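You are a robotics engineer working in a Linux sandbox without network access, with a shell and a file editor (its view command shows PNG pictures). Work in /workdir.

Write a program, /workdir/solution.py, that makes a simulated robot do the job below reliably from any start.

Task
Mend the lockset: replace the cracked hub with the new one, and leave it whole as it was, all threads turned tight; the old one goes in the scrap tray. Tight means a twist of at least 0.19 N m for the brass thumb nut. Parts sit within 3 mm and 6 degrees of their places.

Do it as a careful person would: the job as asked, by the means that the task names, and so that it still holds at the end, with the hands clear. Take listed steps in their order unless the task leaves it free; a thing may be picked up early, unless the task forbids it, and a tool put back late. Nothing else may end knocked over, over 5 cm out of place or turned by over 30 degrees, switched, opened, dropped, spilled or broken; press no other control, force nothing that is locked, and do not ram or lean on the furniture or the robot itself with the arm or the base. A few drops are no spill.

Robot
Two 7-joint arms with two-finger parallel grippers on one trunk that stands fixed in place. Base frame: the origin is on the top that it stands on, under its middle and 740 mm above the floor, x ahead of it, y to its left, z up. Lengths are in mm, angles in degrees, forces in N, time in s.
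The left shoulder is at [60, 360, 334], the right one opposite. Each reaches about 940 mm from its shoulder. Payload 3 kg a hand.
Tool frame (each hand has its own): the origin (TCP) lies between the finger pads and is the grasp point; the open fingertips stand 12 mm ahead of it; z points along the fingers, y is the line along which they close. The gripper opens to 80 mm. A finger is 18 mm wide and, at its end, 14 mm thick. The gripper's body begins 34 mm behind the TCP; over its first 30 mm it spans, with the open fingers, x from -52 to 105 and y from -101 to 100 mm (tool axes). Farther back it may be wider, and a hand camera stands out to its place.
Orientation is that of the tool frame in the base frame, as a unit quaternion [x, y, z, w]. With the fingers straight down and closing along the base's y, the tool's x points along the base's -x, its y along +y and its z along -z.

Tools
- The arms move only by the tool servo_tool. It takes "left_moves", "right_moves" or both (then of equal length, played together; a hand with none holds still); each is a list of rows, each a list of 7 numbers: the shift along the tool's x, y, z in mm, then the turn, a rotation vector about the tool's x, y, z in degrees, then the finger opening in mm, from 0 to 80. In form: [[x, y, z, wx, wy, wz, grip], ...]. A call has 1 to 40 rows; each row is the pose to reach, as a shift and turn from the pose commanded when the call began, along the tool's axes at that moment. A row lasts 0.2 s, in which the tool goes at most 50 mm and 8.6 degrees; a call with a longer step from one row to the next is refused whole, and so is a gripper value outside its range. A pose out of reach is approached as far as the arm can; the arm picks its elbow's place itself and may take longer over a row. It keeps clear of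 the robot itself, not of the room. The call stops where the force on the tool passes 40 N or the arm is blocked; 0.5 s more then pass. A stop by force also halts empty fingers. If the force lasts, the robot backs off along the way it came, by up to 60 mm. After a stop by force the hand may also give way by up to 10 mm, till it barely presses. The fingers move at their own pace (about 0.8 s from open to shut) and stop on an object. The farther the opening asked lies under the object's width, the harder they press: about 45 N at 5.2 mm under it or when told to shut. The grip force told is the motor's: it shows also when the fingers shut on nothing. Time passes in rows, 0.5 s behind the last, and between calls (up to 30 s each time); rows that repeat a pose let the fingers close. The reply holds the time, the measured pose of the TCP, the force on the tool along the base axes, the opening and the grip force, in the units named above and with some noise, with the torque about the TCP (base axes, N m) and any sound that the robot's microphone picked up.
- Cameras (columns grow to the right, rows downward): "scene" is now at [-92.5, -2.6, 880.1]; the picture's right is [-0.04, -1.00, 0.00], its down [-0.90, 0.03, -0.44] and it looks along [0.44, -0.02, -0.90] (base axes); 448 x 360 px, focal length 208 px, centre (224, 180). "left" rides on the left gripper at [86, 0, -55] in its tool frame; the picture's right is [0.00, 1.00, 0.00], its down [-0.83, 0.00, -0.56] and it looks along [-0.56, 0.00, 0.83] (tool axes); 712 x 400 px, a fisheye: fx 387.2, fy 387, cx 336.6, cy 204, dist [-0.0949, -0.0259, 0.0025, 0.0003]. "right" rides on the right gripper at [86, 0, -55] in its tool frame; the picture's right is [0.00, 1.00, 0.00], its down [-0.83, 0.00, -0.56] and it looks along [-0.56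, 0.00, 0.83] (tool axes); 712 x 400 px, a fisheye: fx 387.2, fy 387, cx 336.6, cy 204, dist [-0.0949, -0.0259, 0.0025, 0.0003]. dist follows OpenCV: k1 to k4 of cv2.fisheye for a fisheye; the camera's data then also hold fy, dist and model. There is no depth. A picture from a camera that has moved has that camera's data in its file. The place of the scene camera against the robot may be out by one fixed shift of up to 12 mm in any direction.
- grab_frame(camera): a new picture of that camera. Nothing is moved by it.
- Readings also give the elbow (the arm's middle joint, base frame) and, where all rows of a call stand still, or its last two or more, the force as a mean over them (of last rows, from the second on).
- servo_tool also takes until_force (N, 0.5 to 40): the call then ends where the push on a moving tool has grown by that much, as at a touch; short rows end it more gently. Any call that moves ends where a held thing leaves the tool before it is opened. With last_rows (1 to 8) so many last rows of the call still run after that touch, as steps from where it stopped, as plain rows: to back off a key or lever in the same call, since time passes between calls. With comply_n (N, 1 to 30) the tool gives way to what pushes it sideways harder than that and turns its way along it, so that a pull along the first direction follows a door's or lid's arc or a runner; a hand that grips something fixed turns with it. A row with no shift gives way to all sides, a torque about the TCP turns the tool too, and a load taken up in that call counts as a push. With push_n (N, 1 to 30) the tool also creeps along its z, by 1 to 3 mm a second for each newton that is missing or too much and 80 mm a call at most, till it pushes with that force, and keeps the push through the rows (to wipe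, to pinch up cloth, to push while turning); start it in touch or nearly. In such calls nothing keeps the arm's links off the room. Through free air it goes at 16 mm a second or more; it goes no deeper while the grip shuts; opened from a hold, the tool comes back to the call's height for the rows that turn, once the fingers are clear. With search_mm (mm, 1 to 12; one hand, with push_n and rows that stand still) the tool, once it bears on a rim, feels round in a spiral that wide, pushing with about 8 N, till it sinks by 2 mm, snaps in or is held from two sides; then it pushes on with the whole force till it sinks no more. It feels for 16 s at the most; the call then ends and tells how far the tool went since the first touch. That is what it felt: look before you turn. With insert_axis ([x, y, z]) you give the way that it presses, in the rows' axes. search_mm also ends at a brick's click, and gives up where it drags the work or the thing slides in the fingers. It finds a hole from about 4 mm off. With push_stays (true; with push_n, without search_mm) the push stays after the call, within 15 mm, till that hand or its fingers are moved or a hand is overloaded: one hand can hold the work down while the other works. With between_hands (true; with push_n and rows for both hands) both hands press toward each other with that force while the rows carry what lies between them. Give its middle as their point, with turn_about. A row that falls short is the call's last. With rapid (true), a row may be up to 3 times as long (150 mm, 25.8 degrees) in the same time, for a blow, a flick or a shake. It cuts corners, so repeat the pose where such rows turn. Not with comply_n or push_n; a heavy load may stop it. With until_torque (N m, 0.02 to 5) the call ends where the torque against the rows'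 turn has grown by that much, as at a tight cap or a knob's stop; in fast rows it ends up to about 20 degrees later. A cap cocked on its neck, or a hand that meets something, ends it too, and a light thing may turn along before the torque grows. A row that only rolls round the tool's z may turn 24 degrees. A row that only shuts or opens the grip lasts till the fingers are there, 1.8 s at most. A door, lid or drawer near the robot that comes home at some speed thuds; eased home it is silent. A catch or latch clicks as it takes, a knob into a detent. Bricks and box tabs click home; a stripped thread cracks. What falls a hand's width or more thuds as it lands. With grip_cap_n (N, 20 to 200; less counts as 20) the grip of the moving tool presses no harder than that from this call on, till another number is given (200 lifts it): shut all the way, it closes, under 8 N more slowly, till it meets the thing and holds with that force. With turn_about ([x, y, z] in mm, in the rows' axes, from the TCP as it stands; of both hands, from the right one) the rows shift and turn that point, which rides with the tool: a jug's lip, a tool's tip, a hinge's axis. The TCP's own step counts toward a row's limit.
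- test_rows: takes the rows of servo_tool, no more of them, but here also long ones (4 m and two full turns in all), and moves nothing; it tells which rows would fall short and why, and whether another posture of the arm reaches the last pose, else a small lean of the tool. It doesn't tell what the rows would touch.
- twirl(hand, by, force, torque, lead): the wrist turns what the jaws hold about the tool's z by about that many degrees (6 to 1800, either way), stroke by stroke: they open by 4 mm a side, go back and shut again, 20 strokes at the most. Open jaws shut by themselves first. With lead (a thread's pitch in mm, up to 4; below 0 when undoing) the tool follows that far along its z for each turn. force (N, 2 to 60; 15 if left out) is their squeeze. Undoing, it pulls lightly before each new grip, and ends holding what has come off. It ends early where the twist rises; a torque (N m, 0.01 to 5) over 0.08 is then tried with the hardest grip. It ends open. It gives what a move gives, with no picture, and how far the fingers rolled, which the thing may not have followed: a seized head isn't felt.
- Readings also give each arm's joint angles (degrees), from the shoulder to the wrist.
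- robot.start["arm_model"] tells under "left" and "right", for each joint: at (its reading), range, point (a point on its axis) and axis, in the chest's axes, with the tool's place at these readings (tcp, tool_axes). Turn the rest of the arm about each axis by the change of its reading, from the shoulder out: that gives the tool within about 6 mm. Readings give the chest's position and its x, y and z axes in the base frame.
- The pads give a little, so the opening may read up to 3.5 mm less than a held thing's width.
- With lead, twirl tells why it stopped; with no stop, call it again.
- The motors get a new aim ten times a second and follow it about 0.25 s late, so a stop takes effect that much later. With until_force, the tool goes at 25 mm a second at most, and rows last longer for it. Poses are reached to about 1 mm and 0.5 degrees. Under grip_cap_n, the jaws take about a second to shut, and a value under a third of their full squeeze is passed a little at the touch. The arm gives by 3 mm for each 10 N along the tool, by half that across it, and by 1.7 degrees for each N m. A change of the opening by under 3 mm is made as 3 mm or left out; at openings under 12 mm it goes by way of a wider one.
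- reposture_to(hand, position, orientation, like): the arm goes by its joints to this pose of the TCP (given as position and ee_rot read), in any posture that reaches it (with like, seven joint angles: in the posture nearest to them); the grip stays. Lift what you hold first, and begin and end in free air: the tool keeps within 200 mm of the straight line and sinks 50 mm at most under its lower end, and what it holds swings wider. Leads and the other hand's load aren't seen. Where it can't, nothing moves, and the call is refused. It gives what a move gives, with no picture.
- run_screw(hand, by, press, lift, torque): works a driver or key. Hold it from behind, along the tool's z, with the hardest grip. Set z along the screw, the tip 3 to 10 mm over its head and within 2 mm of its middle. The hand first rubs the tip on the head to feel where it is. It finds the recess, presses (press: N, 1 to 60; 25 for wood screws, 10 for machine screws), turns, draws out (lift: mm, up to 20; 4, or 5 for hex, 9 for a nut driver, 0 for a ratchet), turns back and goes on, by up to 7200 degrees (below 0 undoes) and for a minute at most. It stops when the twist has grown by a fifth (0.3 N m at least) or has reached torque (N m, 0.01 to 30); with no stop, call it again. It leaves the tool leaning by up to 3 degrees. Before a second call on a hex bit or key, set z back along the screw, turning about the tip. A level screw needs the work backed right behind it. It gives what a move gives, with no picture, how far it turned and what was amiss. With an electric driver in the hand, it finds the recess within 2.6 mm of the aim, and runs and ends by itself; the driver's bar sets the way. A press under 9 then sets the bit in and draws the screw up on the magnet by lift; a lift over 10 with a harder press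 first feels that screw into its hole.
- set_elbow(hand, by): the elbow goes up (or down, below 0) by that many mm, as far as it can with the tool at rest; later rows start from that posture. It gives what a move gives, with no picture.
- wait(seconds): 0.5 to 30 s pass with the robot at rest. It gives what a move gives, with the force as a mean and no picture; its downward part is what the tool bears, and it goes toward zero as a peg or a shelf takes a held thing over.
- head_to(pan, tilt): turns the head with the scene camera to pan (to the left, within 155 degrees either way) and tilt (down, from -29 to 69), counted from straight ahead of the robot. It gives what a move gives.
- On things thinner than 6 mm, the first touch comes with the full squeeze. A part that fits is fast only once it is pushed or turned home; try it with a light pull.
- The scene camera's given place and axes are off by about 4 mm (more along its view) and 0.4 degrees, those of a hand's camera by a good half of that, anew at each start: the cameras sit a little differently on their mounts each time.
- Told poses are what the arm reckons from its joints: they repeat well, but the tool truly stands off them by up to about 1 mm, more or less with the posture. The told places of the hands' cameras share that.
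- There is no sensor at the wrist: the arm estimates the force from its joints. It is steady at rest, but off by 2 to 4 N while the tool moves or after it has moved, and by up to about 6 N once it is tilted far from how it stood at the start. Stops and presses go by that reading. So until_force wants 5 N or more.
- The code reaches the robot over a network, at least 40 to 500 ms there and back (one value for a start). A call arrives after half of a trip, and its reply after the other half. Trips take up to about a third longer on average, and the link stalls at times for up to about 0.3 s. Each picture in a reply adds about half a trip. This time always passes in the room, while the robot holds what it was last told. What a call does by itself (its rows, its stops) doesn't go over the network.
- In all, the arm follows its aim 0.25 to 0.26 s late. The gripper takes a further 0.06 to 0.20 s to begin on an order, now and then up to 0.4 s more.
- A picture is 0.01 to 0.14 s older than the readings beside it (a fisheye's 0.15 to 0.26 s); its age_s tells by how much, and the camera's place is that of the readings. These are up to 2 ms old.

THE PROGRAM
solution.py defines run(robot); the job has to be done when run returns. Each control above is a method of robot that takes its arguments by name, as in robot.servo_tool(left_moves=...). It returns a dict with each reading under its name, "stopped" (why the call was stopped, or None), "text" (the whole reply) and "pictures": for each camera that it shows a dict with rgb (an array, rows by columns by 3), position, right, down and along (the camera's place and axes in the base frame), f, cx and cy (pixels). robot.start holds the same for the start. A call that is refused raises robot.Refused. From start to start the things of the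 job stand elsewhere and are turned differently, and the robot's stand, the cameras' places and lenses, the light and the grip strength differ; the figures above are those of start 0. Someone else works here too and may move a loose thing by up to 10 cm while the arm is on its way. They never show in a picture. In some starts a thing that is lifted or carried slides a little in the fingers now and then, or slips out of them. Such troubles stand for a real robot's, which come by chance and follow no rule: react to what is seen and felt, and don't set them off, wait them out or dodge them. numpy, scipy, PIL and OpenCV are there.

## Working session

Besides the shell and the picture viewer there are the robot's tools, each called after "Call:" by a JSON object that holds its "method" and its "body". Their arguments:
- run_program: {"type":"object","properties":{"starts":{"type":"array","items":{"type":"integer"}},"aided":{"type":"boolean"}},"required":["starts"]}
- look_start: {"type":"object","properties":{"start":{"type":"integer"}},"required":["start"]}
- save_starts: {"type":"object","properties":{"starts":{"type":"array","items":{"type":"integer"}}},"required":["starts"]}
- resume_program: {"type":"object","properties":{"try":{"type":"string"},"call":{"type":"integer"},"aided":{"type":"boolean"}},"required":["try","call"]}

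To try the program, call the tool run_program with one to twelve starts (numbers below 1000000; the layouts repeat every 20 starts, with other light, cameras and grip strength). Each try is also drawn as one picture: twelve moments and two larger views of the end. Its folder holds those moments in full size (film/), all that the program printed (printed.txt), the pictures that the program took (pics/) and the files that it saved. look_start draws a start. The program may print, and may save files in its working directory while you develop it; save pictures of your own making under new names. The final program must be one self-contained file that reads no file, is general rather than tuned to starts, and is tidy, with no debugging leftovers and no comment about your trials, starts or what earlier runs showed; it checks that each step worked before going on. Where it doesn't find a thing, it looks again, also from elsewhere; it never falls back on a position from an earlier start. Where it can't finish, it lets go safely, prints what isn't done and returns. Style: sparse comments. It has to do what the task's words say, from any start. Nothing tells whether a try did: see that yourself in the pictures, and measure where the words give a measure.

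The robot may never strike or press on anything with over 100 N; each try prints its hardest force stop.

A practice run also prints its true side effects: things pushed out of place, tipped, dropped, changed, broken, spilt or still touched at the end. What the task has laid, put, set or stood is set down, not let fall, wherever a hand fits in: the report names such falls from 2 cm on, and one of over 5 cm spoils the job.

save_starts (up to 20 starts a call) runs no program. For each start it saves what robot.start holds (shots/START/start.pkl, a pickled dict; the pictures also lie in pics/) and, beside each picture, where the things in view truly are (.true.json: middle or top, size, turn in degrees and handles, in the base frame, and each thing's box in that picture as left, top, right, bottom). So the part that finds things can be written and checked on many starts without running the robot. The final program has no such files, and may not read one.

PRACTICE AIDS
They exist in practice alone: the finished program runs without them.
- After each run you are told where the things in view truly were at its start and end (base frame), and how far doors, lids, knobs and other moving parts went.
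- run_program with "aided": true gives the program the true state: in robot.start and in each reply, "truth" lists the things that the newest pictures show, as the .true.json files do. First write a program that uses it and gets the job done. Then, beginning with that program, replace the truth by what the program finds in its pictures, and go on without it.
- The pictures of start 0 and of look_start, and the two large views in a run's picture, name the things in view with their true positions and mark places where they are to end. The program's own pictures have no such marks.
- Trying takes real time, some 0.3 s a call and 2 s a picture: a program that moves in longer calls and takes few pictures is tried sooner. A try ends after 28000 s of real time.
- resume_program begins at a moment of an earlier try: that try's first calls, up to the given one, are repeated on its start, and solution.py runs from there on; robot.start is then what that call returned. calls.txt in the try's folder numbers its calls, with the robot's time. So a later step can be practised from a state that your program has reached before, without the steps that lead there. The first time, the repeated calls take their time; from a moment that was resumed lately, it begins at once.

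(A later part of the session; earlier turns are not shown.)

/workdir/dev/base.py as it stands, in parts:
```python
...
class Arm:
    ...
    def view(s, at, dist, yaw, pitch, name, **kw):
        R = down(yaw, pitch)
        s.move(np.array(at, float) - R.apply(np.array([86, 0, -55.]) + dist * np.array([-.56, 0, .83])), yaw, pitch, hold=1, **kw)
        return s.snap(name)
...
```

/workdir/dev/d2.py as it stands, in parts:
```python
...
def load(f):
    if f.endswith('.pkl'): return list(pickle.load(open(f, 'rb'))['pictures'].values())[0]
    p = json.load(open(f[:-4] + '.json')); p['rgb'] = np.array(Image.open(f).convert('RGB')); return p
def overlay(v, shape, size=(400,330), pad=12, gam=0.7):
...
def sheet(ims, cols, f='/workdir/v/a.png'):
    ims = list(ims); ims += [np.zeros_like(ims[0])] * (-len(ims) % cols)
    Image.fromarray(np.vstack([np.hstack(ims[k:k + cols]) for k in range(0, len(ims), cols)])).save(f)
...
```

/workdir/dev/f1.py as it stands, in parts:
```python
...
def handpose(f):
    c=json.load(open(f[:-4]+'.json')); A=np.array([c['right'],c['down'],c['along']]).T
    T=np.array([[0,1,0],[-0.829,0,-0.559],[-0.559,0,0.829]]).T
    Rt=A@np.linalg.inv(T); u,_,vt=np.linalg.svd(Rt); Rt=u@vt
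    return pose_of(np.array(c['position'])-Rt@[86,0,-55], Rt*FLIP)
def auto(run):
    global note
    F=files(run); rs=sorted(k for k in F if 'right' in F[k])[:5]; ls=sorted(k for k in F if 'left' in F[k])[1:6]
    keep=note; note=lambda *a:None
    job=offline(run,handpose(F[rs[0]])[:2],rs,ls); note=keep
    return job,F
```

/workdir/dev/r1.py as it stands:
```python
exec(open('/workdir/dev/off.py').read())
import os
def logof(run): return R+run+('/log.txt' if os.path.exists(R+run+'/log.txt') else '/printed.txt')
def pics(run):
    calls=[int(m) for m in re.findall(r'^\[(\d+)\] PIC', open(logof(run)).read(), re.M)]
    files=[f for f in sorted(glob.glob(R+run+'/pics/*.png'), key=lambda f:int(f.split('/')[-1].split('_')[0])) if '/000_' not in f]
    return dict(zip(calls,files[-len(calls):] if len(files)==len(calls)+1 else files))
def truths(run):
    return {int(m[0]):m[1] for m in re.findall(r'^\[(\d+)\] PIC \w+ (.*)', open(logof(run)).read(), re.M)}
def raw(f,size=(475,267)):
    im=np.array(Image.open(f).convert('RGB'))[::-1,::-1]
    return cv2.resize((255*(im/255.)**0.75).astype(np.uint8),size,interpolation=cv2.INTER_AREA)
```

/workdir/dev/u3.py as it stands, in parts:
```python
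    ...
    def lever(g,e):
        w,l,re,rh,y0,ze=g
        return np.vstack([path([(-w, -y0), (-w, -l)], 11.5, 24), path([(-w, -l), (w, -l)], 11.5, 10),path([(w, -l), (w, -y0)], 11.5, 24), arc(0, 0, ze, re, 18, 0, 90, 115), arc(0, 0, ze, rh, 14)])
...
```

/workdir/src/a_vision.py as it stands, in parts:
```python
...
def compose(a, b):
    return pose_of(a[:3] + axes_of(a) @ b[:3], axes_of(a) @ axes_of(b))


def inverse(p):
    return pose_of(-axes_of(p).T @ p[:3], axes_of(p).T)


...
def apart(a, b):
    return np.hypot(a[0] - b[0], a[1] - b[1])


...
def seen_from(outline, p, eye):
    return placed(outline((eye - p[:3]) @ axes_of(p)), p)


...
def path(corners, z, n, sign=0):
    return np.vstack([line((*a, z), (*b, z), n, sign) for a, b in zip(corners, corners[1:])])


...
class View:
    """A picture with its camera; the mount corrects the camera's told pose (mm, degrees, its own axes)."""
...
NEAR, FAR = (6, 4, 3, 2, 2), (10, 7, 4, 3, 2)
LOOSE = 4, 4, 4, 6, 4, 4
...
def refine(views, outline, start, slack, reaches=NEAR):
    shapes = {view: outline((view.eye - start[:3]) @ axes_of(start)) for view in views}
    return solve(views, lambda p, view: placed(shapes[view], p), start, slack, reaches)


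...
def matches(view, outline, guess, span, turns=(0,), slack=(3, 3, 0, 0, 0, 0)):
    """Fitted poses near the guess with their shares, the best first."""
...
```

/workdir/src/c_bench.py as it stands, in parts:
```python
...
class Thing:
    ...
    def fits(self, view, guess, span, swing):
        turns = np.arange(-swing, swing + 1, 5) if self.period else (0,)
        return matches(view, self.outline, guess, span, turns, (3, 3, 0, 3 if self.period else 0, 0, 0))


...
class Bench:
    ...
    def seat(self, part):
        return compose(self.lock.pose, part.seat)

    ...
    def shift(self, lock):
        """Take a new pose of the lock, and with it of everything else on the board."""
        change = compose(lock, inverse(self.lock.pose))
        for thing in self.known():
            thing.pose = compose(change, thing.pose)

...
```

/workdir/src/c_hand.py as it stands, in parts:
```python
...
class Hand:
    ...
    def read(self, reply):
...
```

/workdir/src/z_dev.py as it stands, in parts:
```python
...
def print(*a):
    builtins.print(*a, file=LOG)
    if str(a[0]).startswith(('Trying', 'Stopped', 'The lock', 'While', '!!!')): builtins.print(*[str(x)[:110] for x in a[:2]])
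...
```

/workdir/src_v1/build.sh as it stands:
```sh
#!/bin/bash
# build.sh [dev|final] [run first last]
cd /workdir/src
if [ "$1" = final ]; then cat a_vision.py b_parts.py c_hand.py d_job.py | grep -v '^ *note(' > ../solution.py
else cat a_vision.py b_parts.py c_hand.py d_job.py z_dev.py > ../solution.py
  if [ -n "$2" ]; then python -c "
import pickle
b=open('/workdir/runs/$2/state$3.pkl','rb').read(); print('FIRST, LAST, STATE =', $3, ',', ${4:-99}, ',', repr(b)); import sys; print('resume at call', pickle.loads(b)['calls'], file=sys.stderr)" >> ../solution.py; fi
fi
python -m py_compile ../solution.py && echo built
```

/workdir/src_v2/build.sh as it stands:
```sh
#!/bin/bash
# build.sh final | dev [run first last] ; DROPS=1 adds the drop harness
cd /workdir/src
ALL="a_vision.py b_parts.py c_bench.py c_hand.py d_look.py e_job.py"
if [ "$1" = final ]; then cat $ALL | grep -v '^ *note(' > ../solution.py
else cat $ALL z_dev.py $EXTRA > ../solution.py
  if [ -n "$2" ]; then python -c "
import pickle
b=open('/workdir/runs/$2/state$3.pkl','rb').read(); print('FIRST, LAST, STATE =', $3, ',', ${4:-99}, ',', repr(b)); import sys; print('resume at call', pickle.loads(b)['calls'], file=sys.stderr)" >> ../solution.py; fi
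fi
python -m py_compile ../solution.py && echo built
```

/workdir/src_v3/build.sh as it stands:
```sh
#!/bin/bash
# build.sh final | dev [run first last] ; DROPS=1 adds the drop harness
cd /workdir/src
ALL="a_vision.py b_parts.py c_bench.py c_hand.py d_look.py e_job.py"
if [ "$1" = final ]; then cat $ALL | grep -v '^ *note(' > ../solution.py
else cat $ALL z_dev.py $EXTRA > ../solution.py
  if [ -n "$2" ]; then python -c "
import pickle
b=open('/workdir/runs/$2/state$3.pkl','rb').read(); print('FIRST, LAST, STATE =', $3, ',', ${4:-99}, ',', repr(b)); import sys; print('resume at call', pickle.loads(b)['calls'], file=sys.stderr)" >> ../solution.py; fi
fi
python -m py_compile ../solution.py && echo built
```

View /workdir/v/a.png

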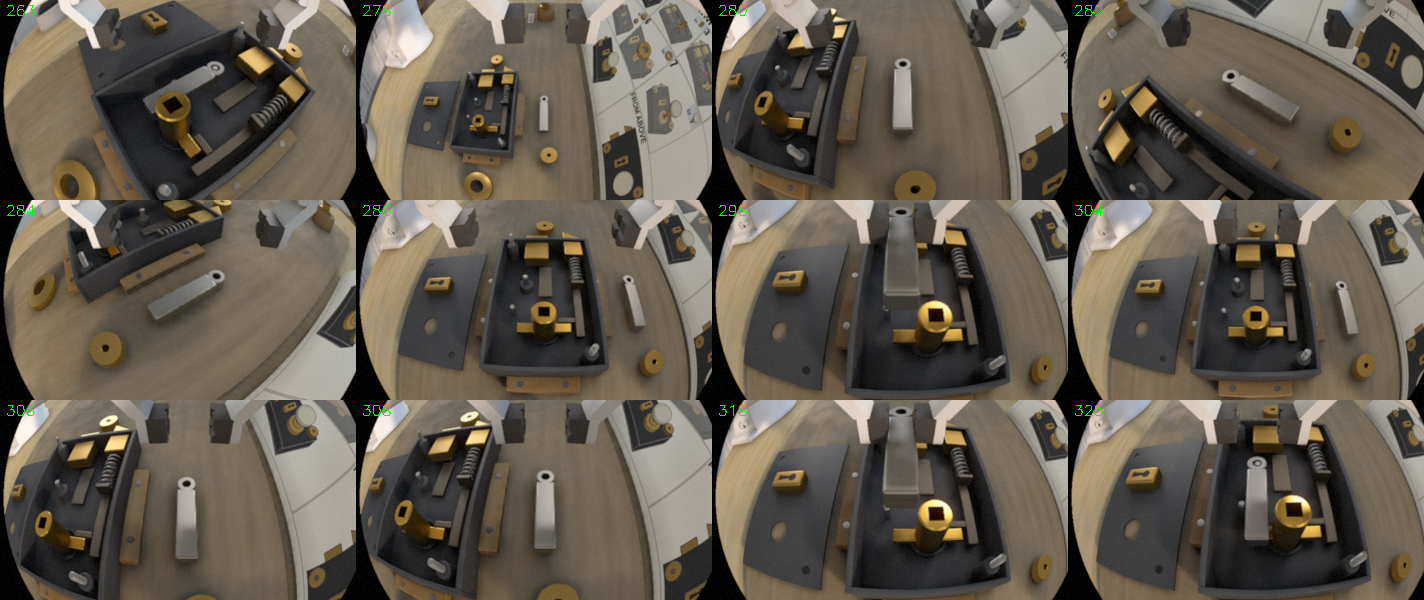

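```bash
cd /workdir; cat > dev/c2.py <<'P'
exec(open('/workdir/dev/f1.py').read())
ims=[]
job,F=auto('025_start23'); b=job.bench; b.lock.outline=open_lock_outline
v=job.view(231); L,s=b.lock.fits(v,b.lock.pose,12,10)[0]; b.shift(L); print(L,s)
for k in (242,254,256,259,261,325):
    v=job.view(k); seat=b.seat(b.lever); p,s=b.lever.fits(v,seat,5,10)[0]; print(k,handpose(F[k])[:4],p-seat,s, refine([v],lever_outline,seat,LOOSE,FAR)[0]-seat)
    ims.append(overlay(v,seen_from(lever_outline,p,v.eye),(230,330),30))
sheet(ims,6)
P
python dev/c2.py; for s in 22 31 25; do ls runs/025_start$s/pics | grep png | tr '\n' ' ' | sed 's/_right.png//g; s/_left.png/L/g' | cut -c1-900; echo; done
```

```text
[376.02 114.34  -0.     0.16   0.     0.  ] 0.6030643510276308
242 [356.68 117.39  90.74  90.33] [ 5.89  4.34  0.   -2.25  0.    0.  ] 0.28504113198918457 [-5.7   1.04 -0.61  9.07  0.78 -1.04]
254 [357.11 116.94  86.22  89.99] [ 1.02  4.09  0.   -0.58  0.    0.  ] 0.9822809377900197 [ 1.03  1.73  2.7  -0.68  4.48  0.21]
256 [357.07  34.24 241.66  90.09] [ 1.15  4.96  0.   -0.23  0.    0.  ] 0.9741562875446771 [ 1.18  1.32  4.72 -0.2  -1.66  0.01]
259 [358.09 110.17  91.02  90.05] [ 0.99  4.18  0.   -0.53  0.    0.  ] 0.991137105308144 [ 1.11  1.75  3.09 -0.52  5.28 -0.79]
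261 [358.68 110.44  92.    35.16] [0.83 4.23 0.   0.65 0.   0.  ] 0.8990691415378049 [ 1.22  3.55  0.26 -1.14 -2.18 -2.05]
325 [357.19 121.2   86.01  89.79] [ 0.61  4.25  0.   -0.66  0.    0.  ] 0.912628926844167 [ 0.69  1.92  2.61 -0.84  4.02 -0.19]
000L 000 000_scene.png 002_scene.png 004L 007L 009L 011L 014L 017L 019L 022L 033L 042 044 046 049 052 054 057 060 062 065 068 083 122 159 173 187 189 204 206 208 210 220 230 233 235 237 239 241 243 248 252 268 270 273 278 295 297 299 301 303 306 315 321 323 333 342 344 346 356 364 366 368 377 387 389 417 419 421 423 432 439 441 470 472 474 476 485 493 497L 500L 511L 513L 515L 517L 520L 522L 531L 540L 

000L 000 000_scene.png 002_scene.png 004L 007L 009L 012L 014L 017L 020L 022L 034L 043 046 049 051 054 057 059 062 064 067 070 085 124 161 175 189 191 206 208 211 213 222 231 233 235 245 251 253 255 257 267 276 278 281 290 298 301 303 312 320 323 351 353 356 358 367 378 380 403 406 408 410 419 421 423 425 427 430 439 448 452L 454L 464L 472L 

000L 000 000_scene.png 002_scene.png 004L 007L 009L 011L 014L 017L 019L 022L 033L 042 044 046 049 052 054 057 060 062 065 068 083 122 159 173 187 189 203 205 207 209 219 229 231 234 243 252 255 257 266 276 278 280 289 299 301 330 332 334 336 345 355 357 385 387 389 391 400 409 414L 416L 425L 428L 434L 437L 446L 455L 
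```

View /workdir/v/a.png

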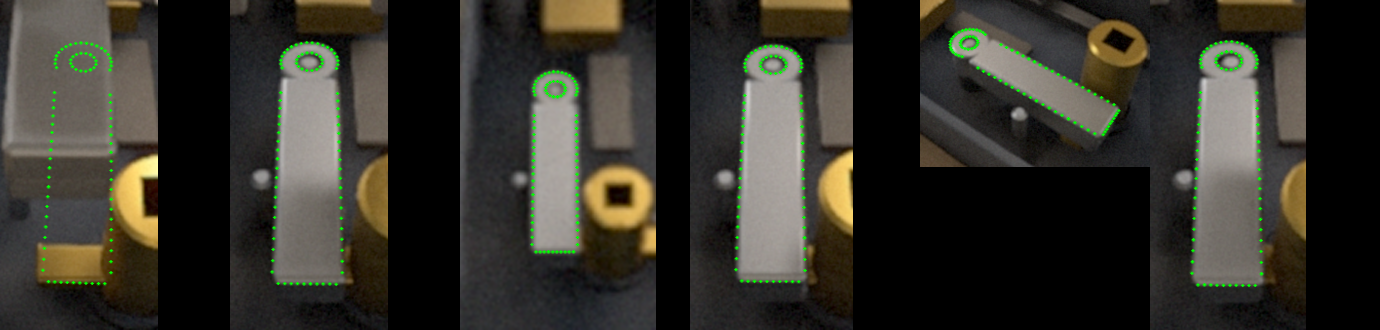

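```bash
cd /workdir; cat > dev/c3.py <<'P'
exec(open('/workdir/dev/f1.py').read())
import os
if not os.path.exists('/workdir/dev/open.pkl'):
    S=[]
    for s in range(22,32):
        if s==28: continue
        job,F=auto(f'025_start{s}'); L=job.bench.lock.pose; got=0
        for k in sorted(F):
            if 'right' not in F[k] or k<200: continue
            h=handpose(F[k]); g=compose(h,inverse(job.bench.lock.over))
            if apart(g,L)<8 and abs(g[2])<3 and abs(g[3])<3: S.append((s,k,F[k],job.right.mount,L))
    pickle.dump(S,open('/workdir/dev/open.pkl','wb'))
S=pickle.load(open('/workdir/dev/open.pkl','rb'))
if __name__!='y':
  ims=[]
  for s,k,f,m,L in S:
    v=View(load(f),m); fs=matches(v,open_lock_outline,L,12,np.arange(-10,11,5),(3,3,0,3,0,0))
    print(s,k,*[f'{(p-L)[[0,1,3]]} {sh:.2f}' for p,sh in fs])
    if (s,k) in ((23,231),(22,230),(24,231),(26,237)) or len(ims)<2: ims.append(overlay(v,seen_from(open_lock_outline,fs[0][0],v.eye),(480,480),20,0.55))
  sheet(ims[-3:],3)
P
python dev/c3.py
```

```text
22 208 [-2.94  0.25  0.09] 0.58 [0.76 0.09 0.05] 0.54 [-8.29 -3.64  5.46] 0.37
22 233 [-2.41 -0.44  0.12] 0.63 [ 1.26 -0.32  0.2 ] 0.44 [-7.64 -3.64  5.03] 0.37
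22 303 [-2.68 -0.37  0.05] 0.80 [ 1.22 -0.35  0.15] 0.58 [-7.35 -4.02  4.77] 0.41
22 321 [-2.93 -0.13 -0.08] 0.65 [-2.88 -5.11 -0.21] 0.58 [ 1.06 -0.28  0.09] 0.49
22 344 [-2.76  0.09  0.02] 0.60 [-2.86 -5.07 -0.28] 0.58 [1.07 0.04 0.13] 0.48
23 209 [ 2.05 -1.77  0.16] 0.60 [-1.65  1.88  0.3 ] 0.49 [-2.24 -5.18  4.68] 0.33
23 231 [ 2.53 -6.35  0.3 ] 0.60 [ 2.26 -2.2   0.21] 0.55 [-1.45  1.55  0.22] 0.48
23 286 [ 2.3  -2.28  0.24] 0.66 [-1.44  1.43  0.26] 0.50 [-2.05 -5.4   4.57] 0.32
23 304 [ 2.13 -2.17  0.19] 0.60 [-1.64  1.44  0.27] 0.51 [-2.51 -5.87  5.01] 0.36
23 327 [ 2.18 -6.38  0.33] 0.54 [-1.63  1.36  0.26] 0.53 [ 2.02 -2.41  0.27] 0.53
23 396 [ 1.65 -1.86  0.49] 0.67 [ 1.92 -6.72  0.17] 0.63 [-2.11  1.73  0.79] 0.52
24 207 [-3.2   1.96 -0.16] 0.61 [ 0.4  -1.98  0.18] 0.56 [-8.24 -2.09  5.26] 0.38
24 231 [-3.62  2.05 -0.07] 0.58 [ 0.16 -2.41  0.04] 0.57 [-8.08 -1.49  4.61] 0.43
24 254 [-3.88  2.12  0.16] 0.58 [-3.62 -2.46 -0.27] 0.54 [-0.18 -2.42 -0.17] 0.49
25 207 [-2.71  2.05 -0.47] 0.51 [ 1.27  0.37 -0.19] 0.35 [-7.92 -2.15  4.9 ] 0.32
25 231 [-2.81 -2.91 -0.56] 0.58 [-2.92  2.13 -0.39] 0.56 [ 1.14 -2.94 -0.01] 0.49
25 255 [-2.84 -2.91 -0.43] 0.52 [-2.9   2.17 -0.36] 0.50 [ 1.23 -2.89 -0.12] 0.40
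26 213 [ 0.21 -2.87  0.21] 0.64 [ 0.27 -7.46  0.26] 0.58 [0.15 0.57 0.38] 0.51
26 237 [-0.14 -2.87  0.25] 0.64 [-0.22  0.5   0.44] 0.53 [-5.19 -6.36  5.12] 0.37
26 258 [ 0.16 -2.69  0.31] 0.63 [ 0.24 -7.11  0.29] 0.58 [0.12 0.7  0.36] 0.56
27 209 [ 3.01  0.78 -0.27] 0.74 [-0.74  0.79 -0.09] 0.56 [-10.38  -3.92   0.85] 0.51
27 233 [ 2.88  1.04 -0.18] 0.59 [-0.85  1.07 -0.03] 0.46 [-1.6  -2.25  4.05] 0.42
27 252 [ 2.8  -3.91 -0.27] 0.60 [ 2.83  0.97 -0.26] 0.59 [-0.87  1.03 -0.11] 0.50
27 277 [ 2.94 -3.81 -0.66] 0.66 [ 2.71  1.09 -0.19] 0.65 [-1.01  1.1  -0.05] 0.50
29 216 [ 3.07 -1.8   0.05] 0.63 [-0.57  1.78  0.12] 0.47 [-1.77 -5.48  5.13] 0.33
29 240 [ 1.97 -2.35  0.11] 0.60 [-1.72  1.25  0.22] 0.46 [-2.91 -6.09  5.11] 0.35
29 262 [ 1.76 -2.34  0.1 ] 0.61 [-1.97  1.42  0.26] 0.50 [-3.74 -5.94  5.46] 0.36
30 210 [ 2.63 -2.25 -0.77] 0.68 [-1.09  1.32 -0.59] 0.47 [-2.51 -5.61  4.15] 0.33
30 234 [ 2.67 -6.09 -0.7 ] 0.63 [ 2.65 -1.6  -0.74] 0.57 [-1.1   1.98 -0.47] 0.47
30 252 [ 2.07 -1.83 -0.71] 0.53 [-1.62  1.83 -0.48] 0.46 [-2.77 -5.19  4.11] 0.33
30 274 [ 2.14 -1.76 -0.51] 0.57 [-1.58  1.87 -0.35] 0.51 [-3.22 -5.66  4.82] 0.34
31 211 [-1.58 -0.86  0.48] 0.61 [-1.61 -0.86  0.52] 0.61 [-6.36 -4.18  5.13] 0.40
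31 233 [-1.76 -0.73  0.42] 0.61 [-1.74 -0.72  0.43] 0.61 [-6.46 -3.97  4.92] 0.41
31 251 [-1.68 -0.73  0.5 ] 0.55 [-1.68 -0.73  0.49] 0.55 [-5.69 -4.03  4.69] 0.31
31 253 [-1.79 -1.05  0.48] 0.54 [ 0.71  0.23 -1.75] 0.32 [-6.89 -5.09  5.74] 0.31
31 278 [-2.06 -0.75  0.5 ] 0.58 [-2.07 -0.75  0.5 ] 0.58 [-6.3  -4.1   4.84] 0.40
```

View /workdir/v/a.png

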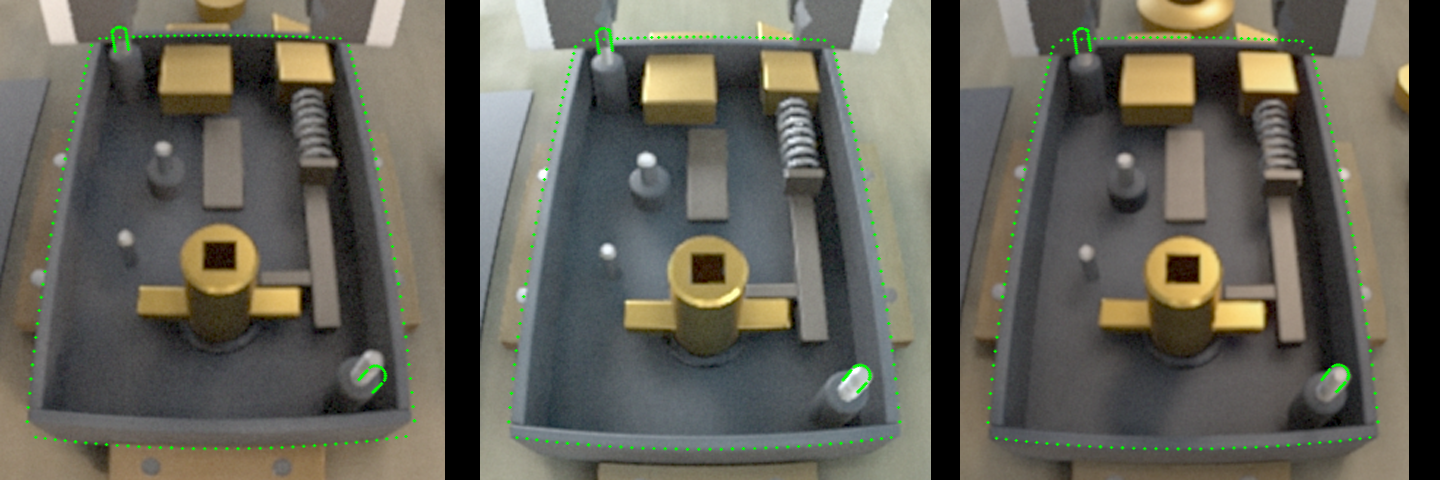

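```bash
cd /workdir; wc -l src/*.py; cat src/build.sh; ls runs | tail -30; nproc
```

```text
  345 src/a_vision.py
  131 src/b_parts.py
  184 src/c_bench.py
  207 src/c_hand.py
  247 src/d_look.py
  356 src/e_job.py
    3 src/x_cfg.py
   24 src/x_drop.py
   14 src/x_palm.py
   77 src/z_dev.py
 1588 total
#!/bin/bash
# build.sh final | dev [RUN/pklname:FIRST:LAST ...] ; EXTRA="x_drop.py x_cfg.py" adds the drop harness
cd /workdir/src
ALL="a_vision.py b_parts.py c_bench.py c_hand.py d_look.py e_job.py"
if [ "$1" = final ]; then cat $ALL | grep -v '^ *note(' > ../solution.py
else cat $ALL z_dev.py $EXTRA > ../solution.py; shift
  if [ -n "$1" ]; then python - "$@" >> ../solution.py <<'P'
import pickle,sys
out=[]
for a in sys.argv[1:]:
    f,first,last=a.split(':'); b=open(f'/workdir/runs/{f}.pkl','rb').read(); out.append((int(first),int(last),b))
    print(f,'resume at call', pickle.loads(b)['calls'], file=sys.stderr)
print('\nSTATES =',repr(out))
P
  fi
fi
python -m py_compile ../solution.py && echo built
015_start12
015_start13
016_start0
017_start14
017_start15
017_start16
017_start17
017_start18
017_start19
017_start20
017_start21
018_start19
019_start17
020_start14
021_start18
022_start21
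023_start18
024_start18
025_start22
025_start23
025_start24
025_start25
025_start26
025_start27
025_start28
025_start29
025_start30
025_start31
026_start28
027_start28
2
```

```bash
cd /workdir; cat src/a_vision.py src/b_parts.py
```

```text
"""Mend a rim lock: strip it, scrap the cracked hub, fit the new one and build the lock up again."""
from contextlib import suppress
from functools import lru_cache, partial
from itertools import islice, product

import cv2
import numpy as np
from scipy.optimize import least_squares
from scipy.spatial import ConvexHull
from scipy.spatial.transform import Rotation


class Failed(Exception):
    pass


class Lost(Failed):
    pass


class Short(Failed):
    pass


# A pose is x, y, z, the yaw, and the lean about x and y (mm, degrees).

def pose(x=0.0, y=0.0, z=0.0, yaw=0.0):
    return np.array([x, y, z, yaw, 0.0, 0.0])


def wrap(angle, period=360.0):
    return (angle + period / 2) % period - period / 2


def spin(x, y, z):
    return cv2.Rodrigues(np.radians([x, y, z]))[0]


def axes_of(p):
    return spin(p[4], p[5], 0.0) @ spin(0.0, 0.0, p[3])


def pose_of(point, axes):
    up = axes[:, 2] + [1e-9, 0, 0]
    sine = np.hypot(up[0], up[1])
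    lean = np.array([-up[1], up[0]]) / sine * np.degrees(np.arctan2(sine, up[2]))
    flat = spin(*lean, 0.0).T @ axes
    return np.r_[point, np.degrees(np.arctan2(flat[1, 0], flat[0, 0])), lean]


def compose(a, b):
    return pose_of(a[:3] + axes_of(a) @ b[:3], axes_of(a) @ axes_of(b))


def inverse(p):
    return pose_of(-axes_of(p).T @ p[:3], axes_of(p).T)


def upright(p, z=None):
    return pose(p[0], p[1], p[2] if z is None else z, p[3])


def leaning(angle):
    return np.array([0, 0, 0, 0, 0, angle], float)


def rolled(angle):
    return np.array([0, 0, 0, 0, angle, 0], float)


def tilt(p):
    return np.hypot(p[4], p[5])


def carried(points, p):
    return points @ axes_of(p).T + p[:3]


def apart(a, b):
    return np.hypot(a[0] - b[0], a[1] - b[1])


# An outline is rows of point, anticlockwise tangent and polarity (1 lighter inside, -1 darker, less if unsure, 0 either).

def placed(shape, p):
    axes = axes_of(p)
    return np.c_[shape[:, :3] @ axes.T + p[:3], shape[:, 3:6] @ axes.T, shape[:, 6]]


def seen_from(outline, p, eye):
    return placed(outline((eye - p[:3]) @ axes_of(p)), p)


def line(a, b, n, sign=0):
    a, b = np.array(a, float), np.array(b, float)
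    t = (np.arange(n)[:, None] + 1) / (n + 1)
    return np.c_[a + t * (b - a), np.tile((b - a) / np.linalg.norm(b - a), (n, 1)), np.full(n, sign)]


def path(corners, z, n, sign=0):
    return np.vstack([line((*a, z), (*b, z), n, sign) for a, b in zip(corners, corners[1:])])


def arc(x, y, z, r, n, sign=0, middle=0.0, half=180.0):
    a = np.radians(middle + half * ((2 * np.arange(n) + 1) / n - 1))
    return np.c_[x + r * np.cos(a), y + r * np.sin(a), np.full(n, z), -np.sin(a), np.cos(a), np.zeros(n), np.full(n, sign)]


def bearing(x, y, eye):
    return np.degrees(np.arctan2(eye[1] - y, eye[0] - x))


def flanks(x, y, r, z0, z1, eye, n):
    a = np.radians(bearing(x, y, eye))
    b = np.arccos(min(r / apart((x, y), eye), 1.0))
    left, right = [(x + r * np.cos(t), y + r * np.sin(t)) for t in (a + b, a - b)]
    return np.vstack([line((*left, z0), (*left, z1), n), line((*right, z1), (*right, z0), n)])


def slab(x, y, z0, z1, eye, n, sign=0):
    """Silhouette of a box with half sides x and y: the lower edge of the sides in view, else the upper."""
    corners = [(-x, -y), (x, -y), (x, y), (-x, y), (-x, -y)]
    facing = [eye[1] < -y, eye[0] > x, eye[1] > y, eye[0] < -x]
    return np.vstack([path(corners[k:k + 2], z0 if facing[k] else z1, n, sign) for k in range(4)])


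def contour(x, y, profile, eye, n, sign=0, middle=0.0, half=180.0):
    """Silhouette of a convex turned body given as (radius, z) pairs; angles count from its far side."""
    r, z = np.array(profile, float).T
    eye = eye - [x, y, 0]
    sight = np.array([0, 0, z.mean()]) - eye
    distance = np.linalg.norm(sight)
    sight /= distance
    side = np.cross([0, 0, 1], sight)
    side /= np.linalg.norm(side)
    a = np.radians(middle + half * ((2 * np.arange(n) + 1) / n - 1))[:, None]
    normal = np.cos(a) * np.cross(sight, side) + np.sin(a) * side
    for _ in range(4):
        flat = np.hypot(normal[:, 0], normal[:, 1])[:, None]
        k = np.argmax(flat * r + normal[:, 2:] * z, axis=1)
        points = np.c_[normal[:, :2] / flat * r[k, None], z[k]]
        normal = normal - sight * (normal * (points - eye)).sum(1)[:, None] / distance
    tangent = np.cross(normal, points - eye)
    return np.c_[points + [x, y, 0], tangent / np.linalg.norm(tangent, axis=1, keepdims=True), np.full(n, sign)]


def turned(profile):
    return np.vstack([arc(0, 0, z, r, 24)[:, :3] for r, z in profile])


def block(xs, ys, zs):
    return np.array([(x, y, z) for x in xs for y in ys for z in zs], float)


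def walls(x, y, thick, top):
    return [body for s in (1, -1) for body in (block((s * x, s * (x - thick)), (-y, y), (0, top)),
                                               block((-x, x), (s * y, s * (y - thick)), (0, top)))]


class Solid:
    """Something made of convex bodies, each given by its corners; bore is the radius of a hole along z."""

    def __init__(self, *bodies, bore=0):
        self.points, self.bore = np.vstack(bodies), bore
        self.hulls = [ConvexHull(body) for body in bodies]
        self.middle = (self.points.min(0) + self.points.max(0)) / 2
        self.cloud = np.vstack([body + (body.mean(0) - body) * [k / 6, k / 6, 0] for body in bodies for k in range(6)])

    def outline(self, eye):
        distance = np.linalg.norm(eye - self.middle)
        return self.edges(tuple(np.round((eye - self.middle) / distance * 12)), round(distance / 80))

    @lru_cache(maxsize=None)
    def edges(self, direction, distance):
        """The silhouette and the sharp edges in view from any side."""
        eye = self.middle + np.array(direction) / 12 * 80 * max(distance, 1)
        edges = [arc(0, 0, z, self.bore, int(2.5 * self.bore)) for z in (0, 2 * self.middle[2])]
        for hull in self.hulls:
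            normals, beside = hull.equations[:, :3], hull.neighbors
            front = hull.equations @ np.r_[eye, 1] > 0
            sharp = ((normals[:, None] * normals[beside]).sum(2) < 0.6) & (beside > np.arange(len(beside))[:, None])
            for face, k in np.argwhere(front[:, None] & (~front[beside] | sharp)):
                a, b = hull.points[np.delete(hull.simplices[face], k)]
                edges.append(line(a, b, int(np.linalg.norm(b - a) / 2.5) + 1))
        shape = np.vstack(edges)
        return shape[~self.hides(shape[:, :3], eye, 0.1)]

    def hides(self, points, eye, margin):
        hidden = np.zeros(len(points), bool)
        for hull in self.hulls:
            outside = points @ hull.equations[:, :3].T + hull.equations[:, 3] + margin
            rate = (eye - points) @ hull.equations[:, :3].T + 1e-9
            crossing = -outside / rate
            hidden |= np.where(rate < 0, crossing, 0).max(1) <= np.where(rate > 0, crossing, 1).min(1)
        return hidden


class View:
    """A picture with its camera; the mount corrects the camera's told pose (mm, degrees, its own axes)."""

    def __init__(self, picture, mount=np.zeros(6)):
        self.picture = picture
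        self.image = cv2.GaussianBlur(np.asarray(picture['rgb'], np.float32), (0, 0), 0.6)
        self.brightness = np.median(self.image[::8, 120:-120:8])
        self.remount(mount)

    def remount(self, mount):
        told = np.array([self.picture[k] for k in ('right', 'down', 'along')], float)
        self.eye = np.array(self.picture['position'], float) + mount[:3] @ told
        self.axes = spin(*mount[3:]) @ told

    def seen_in(self, frame):
        self.eye, self.axes = carried(self.eye, inverse(frame)), self.axes @ axes_of(frame)
        return self

    def pixels(self, points):
        c, q = self.picture, (points - self.eye) @ self.axes.T
        if 'dist' in c:
            r = np.hypot(q[..., 0], q[..., 1]) + 1e-9
            t = np.minimum(np.arctan2(r, q[..., 2]), 1.3)
            scale = t * np.polyval([*c['dist'][::-1], 1.0], t * t) / r
        else:
            scale = 1 / np.maximum(q[..., 2], 1.0)
        return q[..., :2] * scale[..., None] * [c['f'], c.get('fy', c['f'])] + [c['cx'], c['cy']]

    def sees(self, uv):
        c, (h, w) = self.picture, self.image.shape[:2]
        inside = (uv[..., 0] > 3) & (uv[..., 0] < w - 4) & (uv[..., 1] > 3) & (uv[..., 1] < h - 4)
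        if 'dist' in c:
            inside &= np.hypot(uv[..., 0] - c['cx'], uv[..., 1] - c['cy']) < 0.84 * c['f']
        return inside

    def colours(self, uv):
        uv = uv.astype(np.float32)
        return cv2.remap(self.image, uv[..., 0], uv[..., 1], cv2.INTER_LINEAR, borderMode=cv2.BORDER_REPLICATE)

    def plan(self, centre, z, half, cell):
        """The picture laid on the level z, in cells along x and y round the centre, and where it is in view."""
        steps = np.arange(-half, half + 1) * cell
        x, y = np.meshgrid(centre[0] + steps, centre[1] + steps, indexing='ij')
        uv = self.pixels(np.stack([x, y, np.full_like(x, z)], -1))
        return self.colours(uv), self.sees(uv)

    def edges(self, shape, reach):
        """The nearest strong edge across each outline point: its pixel, normal and strength."""
        uv = self.pixels(shape[:, :3])
        along = self.pixels(shape[:, :3] + 0.3 * shape[:, 3:6]) - uv
        along /= np.linalg.norm(along, axis=1, keepdims=True) + 1e-9
        normal = along[:, ::-1] * [-1, 1]
        steps = np.arange(-reach - 1.5, reach + 1.6, 0.5)
        across = uv[:, None] + steps[:, None] * normal[:, None]
        profile = sum(self.colours(across + k * along[:, None]) for k in (-1, 0, 1)) / 3
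        change = (profile[:, 2:] - profile[:, :-2]) / np.sqrt(profile.mean(2)[:, 1:-1, None] + 25) * 10
        strength = np.linalg.norm(change, axis=2) / np.sqrt(3)
        strength *= np.where(shape[:, 6:7] * change.sum(2) > 0, 0.1, 1.0)
        inner = strength[:, 1:-1]
        peak = (inner >= strength[:, :-2]) & (inner >= strength[:, 2:])
        best = np.argmax(peak * np.sqrt(inner) * np.exp(-0.5 * (steps[2:-2] / reach) ** 2), axis=1)
        rows = np.arange(len(uv))
        a, b, c = (strength[rows, best + k] for k in range(3))
        offset = steps[best + 2] + 0.5 * np.clip((a - c) / (2 * (a - 2 * b + c) - 1e-9), -1, 1)
        return uv + offset[:, None] * normal, normal, b * peak[rows, best] * self.sees(uv)


NEAR, FAR = (6, 4, 3, 2, 2), (10, 7, 4, 3, 2)
LOOSE = 4, 4, 4, 6, 4, 4


def solve(views, model, start, slack, reaches=NEAR):
    """Fit model(parameters, view) to the edges; slack is how far each parameter is trusted (0: fixed).
    Returns the parameters and the share of the outline that lies on an edge, all directions counting alike."""
    start, slack = np.array(start, float), np.array(slack, float)
    free, x = np.flatnonzero(slack), start.copy()
    prior = 1 / slack[free] ** 2
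    for reach in reaches:
        found = [view.edges(model(x, view), reach) for view in views]
        weight = np.concatenate([np.clip((strength - 1.5) / 6, 0, 1) for _, _, strength in found])

        def misfit(p):
            return np.concatenate([((view.pixels(model(p, view)[:, :3]) - uv) * normal).sum(1)
                                   for view, (uv, normal, _) in zip(views, found)])

        error = misfit(x)
        slope = np.stack([(misfit(x + 0.01 * np.eye(len(x))[k]) - error) / 0.01 for k in free], 1)
        step = np.zeros(len(free))
        for spread in reach * np.array([1, 0.6, 0.4, 0.3, 0.3]):
            w = weight / (1 + ((error + slope @ step) / spread) ** 2) ** 2
            step = -np.linalg.solve(slope.T @ (slope * w[:, None]) + np.diag(prior),
                                    slope.T @ (w * error) + prior * (x - start)[free])
        x[free] += step
    seen = np.concatenate([view.sees(uv) for view, (uv, _, _) in zip(views, found)])
    normals = np.vstack([normal for _, normal, _ in found])
    hit = (np.abs(misfit(x)) < 1.0) & (weight > 0.2)
    expected = (normals.T * np.where(seen, 1.0, 0.3)) @ normals + 1e-6 * np.eye(2)
    return x, np.trace(np.linalg.solve(expected, normals[hit].T @ normals[hit])) / 2


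def refine(views, outline, start, slack, reaches=NEAR):
    shapes = {view: outline((view.eye - start[:3]) @ axes_of(start)) for view in views}
    return solve(views, lambda p, view: placed(shapes[view], p), start, slack, reaches)


def edge_field(view, centre, z, half, cell):
    image, seen = view.plan(centre, z, half, cell)
    image = 20 * np.sqrt(cv2.GaussianBlur(image, (0, 0), 0.6) + 25)
    image += 1.5 * (image - image.mean(2, keepdims=True))
    gx, gy = (cv2.Sobel(image, cv2.CV_32F, *order) / 8 for order in ((0, 1), (1, 0)))
    xx, yy, xy = (gx * gx).mean(2), (gy * gy).mean(2), (gx * gy).mean(2)
    power = xx + yy + 16
    field = [(xx - yy) / power, 2 * xy / power, gx.mean(2) / np.sqrt(power), gy.mean(2) / np.sqrt(power)]
    return np.array([cv2.GaussianBlur(f * seen, (0, 0), 0.8) for f in field], np.float32)


def candidates(view, outline, guess, span, turns, cell, count):
    """The poses within span of the guess at which the outline best matches the picture's edges."""
    n = int(span / cell)
    half = n + int((np.hypot(*seen_from(outline, guess, view.eye)[:, :2].T - guess[:2, None]).max() + 10) / cell)
    fields, scores = {}, np.zeros((len(turns), 2 * n + 1, 2 * n + 1), np.float32)
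    for score, turn in zip(scores, turns):
        shape = seen_from(outline, guess + pose(yaw=turn), view.eye)[::2]
        level = 6.0 * np.round(shape[:, 2] / 6)
        a, b = ((view.eye + (p - view.eye) * ((level - view.eye[2]) / (p[:, 2] - view.eye[2]))[:, None])[:, :2]
                for p in (shape[:, :3], shape[:, :3] + 0.3 * shape[:, 3:6]))
        normals = ((b - a) / (np.linalg.norm(b - a, axis=1, keepdims=True) + 1e-9))[:, ::-1] * [1, -1]
        cells = np.clip(np.round((a - guess[:2]) / cell).astype(int) + half - n, 0, 2 * (half - n))
        for z, (i, j), (nx, ny), sign in zip(level, cells, normals.tolist(), shape[:, 6].tolist()):
            if z not in fields:
                fields[z] = edge_field(view, guess, z, half, cell)
            f = fields[z][:, i:i + 2 * n + 1, j:j + 2 * n + 1]
            score += -sign * (nx * f[2] + ny * f[3]) if abs(sign) == 1 else (nx * nx - ny * ny) * f[0] + 2 * nx * ny * f[1]
        score /= len(shape)
    best = scores.max(0)
    peaks = np.argwhere(best >= cv2.dilate(best, np.ones((5, 5))))
    peaks = sorted(peaks, key=lambda p: -best[p[0], p[1]])[:count]
    return [guess + pose((i - n) * cell, (j - n) * cell, 0, turns[scores[:, i, j].argmax()]) for i, j in peaks]


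def matches(view, outline, guess, span, turns=(0,), slack=(3, 3, 0, 0, 0, 0)):
    """Fitted poses near the guess with their shares, the best first."""
    size = np.ptp(seen_from(outline, guess, view.eye)[:, :2], axis=0).max()
    cell, count = (np.clip(size / 25, 1.2, 2), 8) if span > 20 else (1.0, 2)
    starts = candidates(view, outline, guess, span, turns, cell, count) + [guess]
    return sorted((refine([view], outline, p, slack, FAR if slack is LOOSE else NEAR) for p in starts), key=lambda fit: -fit[1])


# The parts, each in its own frame with z = 0 at its foot; the lock's frame has z = 0 on the table.

BOARD_TOP = 12.0
PITCH, THREAD = 0.8, 5.0
STUDS = (36.0, -61.0), (-36.0, 61.0)
PIVOT = -19.5, 15.5
SPINDLE = 0.0, -32.0
KNOB_HEAD = (12, 53.5), (25, 59.1), (26.8, 61.4), (26.8, 72), (25, 75.3), (11.9, 81.1)

KNOB = Solid(turned(KNOB_HEAD), turned([(9.2, 39), (9.2, 53.5)]), turned([(13.3, 32), (13.3, 35.5), (9.2, 39)]),
             block((-4, 4), (-4, 4), (0, 32)))
ROSE = Solid(turned([(23, 0), (23, 9.6), (12, 12.9)]), bore=10.5)
NUT = Solid(turned([(12.1, 4), (12.1, 14)]), turned([(7.5, 0), (7.5, 4)]), bore=2.7)
COVER = Solid(block(range(-50, 51, 10), range(-75, 76, 10), (0, 3)), block((-16, 16), (8, 26), (3, 17.5)))
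LEVER = Solid(block((-6.7, 6.7), (-58, -6), (0.5, 12)), turned([(7, 0), (7, 12.5)]))
STAND = Solid(turned([(23.8, 0), (23.8, 36)]))
TRAY = Solid(block((-55, 55), (-45, 45), (-4, 0)), *walls(55, 45, 6, 18))
HUB = Solid(turned([(9.4, 0), (9.4, 38)]), block((-24, 24), (-4.5, 4.5), (3, 9.3)))

# The lock's case with its works, and the cleats, the board and the leaflet round it.
WORKS = (((-22, 5), (49, 85), 34), ((-5, 8), (2, 49), 19), ((23, 43), (52, 92), 33), ((26, 39), (14, 52), 32),
         ((28, 36), (-43, 14), 27), ((13, 28), (-30, -25), 27))
PINS = (PIVOT, 6, 26), (PIVOT, 3, 38), ((-29, -15), 2, 33), *((stud, r, top) for stud in STUDS for r, top in ((6, 40), (2.5, 55)))
CASE = Solid(block((-50, 50), (-75, 75), (0, 16)), *walls(50, 75, 3, 40), *(block(xs, ys, (16, top)) for xs, ys, top in WORKS),
             *(turned([(r, 16), (r, top)]) + [*at, 0] for at, r, top in PINS),
             *(block(xs, (-40, 40), (0, 20)) for xs in ((-65, -50), (50, 65))), block((-30, 30), (-90, -75), (0, 20)),
             block((-170, 170), (-400, 400), (0, BOARD_TOP)),
             np.array([(x, y, z) for x, z in ((182, 0), (182, 8), (339, 267), (378, 0)) for y in (-295, 250)], float))


def knob_outline(eye):
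    return contour(0, 0, KNOB_HEAD, eye, 70, 1)


def held_knob_outline(eye):
    sides = [line((x, y, a), (x, y, b), 16) for x, y, a, b in ((-4, 4, 18, 0), (-4, -4, 0, 18))]
    return np.vstack([contour(0, 0, KNOB_HEAD, eye, 24, 1, 180, 65), arc(0, 0, 32, 13.4, 20, 0, 180, 70),
                      *sides, path([(-4, 4), (-4, -4)], 0, 12)])


def stand_outline(eye):
    return np.vstack([arc(0, 0, 36, 23.8, 60), arc(0, 0, 36, 9.4, 24), flanks(0, 0, 23.8, 2, 35, eye, 10),
                      arc(0, 0, 0, 23.8, 20, 0, bearing(0, 0, eye), 60)])


def rose_outline(eye):
    return np.vstack([arc(0, 0, 12.9, 10.5, 36), contour(0, 0, [(23, 0), (23, 9.6), (12, 12.9)], eye, 70)])


def nut_top(eye):
    return np.vstack([arc(0, 0, 14, 12.1, 48), arc(0, 0, 14, 2.7, 16, -1)])


def nut_outline(eye):
    return np.vstack([nut_top(eye), arc(0, 0, 4, 12.1, 20, 0, bearing(0, 0, eye), 70)])


def keyhole(z):
    return np.vstack([arc(7, 17, z, 4, 16, -1, 0, 140), path([(3, 18.4), (-10.9, 20.1)], z, 10, -1),
                      path([(-10.9, 20.1), (-10.9, 13.9)], z, 4, -1), path([(-10.9, 13.9), (3, 15.6)], z, 10, -1)])


def cover_outline(eye):
    holes = [arc(x, y, z, r, n, 0, bearing(x, y, eye) + side, 45) for z, side in ((3, 0), (0, 180))
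             for (x, y), r, n in ((STUDS[0], 3.4, 4), (STUDS[1], 3.4, 4), (SPINDLE, 10.7, 10))]
    return np.vstack([slab(50, 75, 0, 3, eye, 26, -0.5), keyhole(17.5), *holes])


def lever_outline(eye):
    return np.vstack([path([(-6.7, -7), (-6.7, -58)], 11.5, 20), path([(-6.7, -58), (6.7, -58)], 11.5, 10),
                      path([(6.7, -58), (6.7, -7)], 11.5, 20), arc(0, 0, 12.8, 7, 20, 0, 90, 115),
                      arc(0, 0, 12.8, 3.2, 16, -1)])


def lever_way_up(p, views, last):
    """Upside down the lever differs only in the shading of the countersink under its eye, which is hidden on its side."""
    up, down = sorted((p, compose(p, pose(z=12.5) + leaning(180))), key=tilt)
    if tilt(up) > 35:
        return min((up, down), key=lambda q: tilt(compose(inverse(last), q)))
    shifts = block(*[np.arange(-1.5, 1.6, 0.25)] * 2, (0,))[:, None]
    inner, outer = (np.vstack([view.colours(view.pixels(carried(arc(0, 0, 12.5, r, 24)[:, :3] + shifts, up))).mean(2) + 1
                               for view in views]) for r in (4.2, 5.6))
    return up if ((inner / outer - 1) ** 2).mean(1).min() < 0.09 ** 2 else down


def hub_top(eye):
    return np.vstack([contour(0, 0, [(9.4, 28), (9.4, 37), (8.4, 38)], eye, 24, 0, 0, 85),
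                      slab(4.25, 4.25, 38, 38, eye, 8, -1)])


def hub_outline(eye):
    arm = path([(11, -4.5), (24, -4.5), (24, 4.5), (11, 4.5)], 9.3, 7)
    return np.vstack([hub_top(eye), flanks(0, 0, 9.4, 14, 35, eye, 8), arm, placed(arm, pose(yaw=180))])


def stud_outline(eye):
    return np.vstack([contour(0, 0, [(2.5, 0), (2.5, 11), (1.5, 12)], eye, 12, 0, 0, 80), flanks(0, 0, 2.5, 1, 11, eye, 8)])


def covered_lock_outline(eye):
    return np.vstack([slab(50, 75, 43, 43, eye, 36), keyhole(57.5)])


def closed_lock_outline(eye):
    return np.vstack([covered_lock_outline(eye), *(seen_from(nut_top, pose(x, y, 43), eye) for x, y in STUDS)])


def whole_lock_outline(eye):
    return np.vstack([slab(50, 75, 12, 43, eye, 20, -1), closed_lock_outline(eye)[::2],
                      seen_from(knob_outline, pose(*SPINDLE, 23.5), eye)[::2]])


def open_lock_outline(eye):
    studs = [seen_from(stud_outline, pose(x, y, 43), eye) for x, y in STUDS]
    return np.vstack([slab(50, 75, 40, 40, eye, 36), *studs])


def tray_in(view, guess, span):
    """The pose of the red tray, if all of it is in view."""
    cell = 3.0
    half = int(span / cell)
    image, seen = view.plan(guess, 28, half, cell)
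    r, g, b = image.transpose(2, 0, 1) + 5
    red = cv2.morphologyEx(((r > 1.8 * g) & (g < 1.45 * b) & seen).astype(np.uint8), cv2.MORPH_CLOSE, np.ones((5, 5)))
    for blob in sorted(cv2.findContours(red, cv2.RETR_EXTERNAL, cv2.CHAIN_APPROX_NONE)[0], key=cv2.contourArea)[::-1]:
        (j, i), sides, angle = cv2.minAreaRect(blob)
        if 75 < min(sides) * cell < 120 and 95 < max(sides) * cell < 140:
            return pose(guess[0] + (i - half) * cell, guess[1] + (j - half) * cell, 16, 90 * (sides[0] > sides[1]) - angle)
    return None
```

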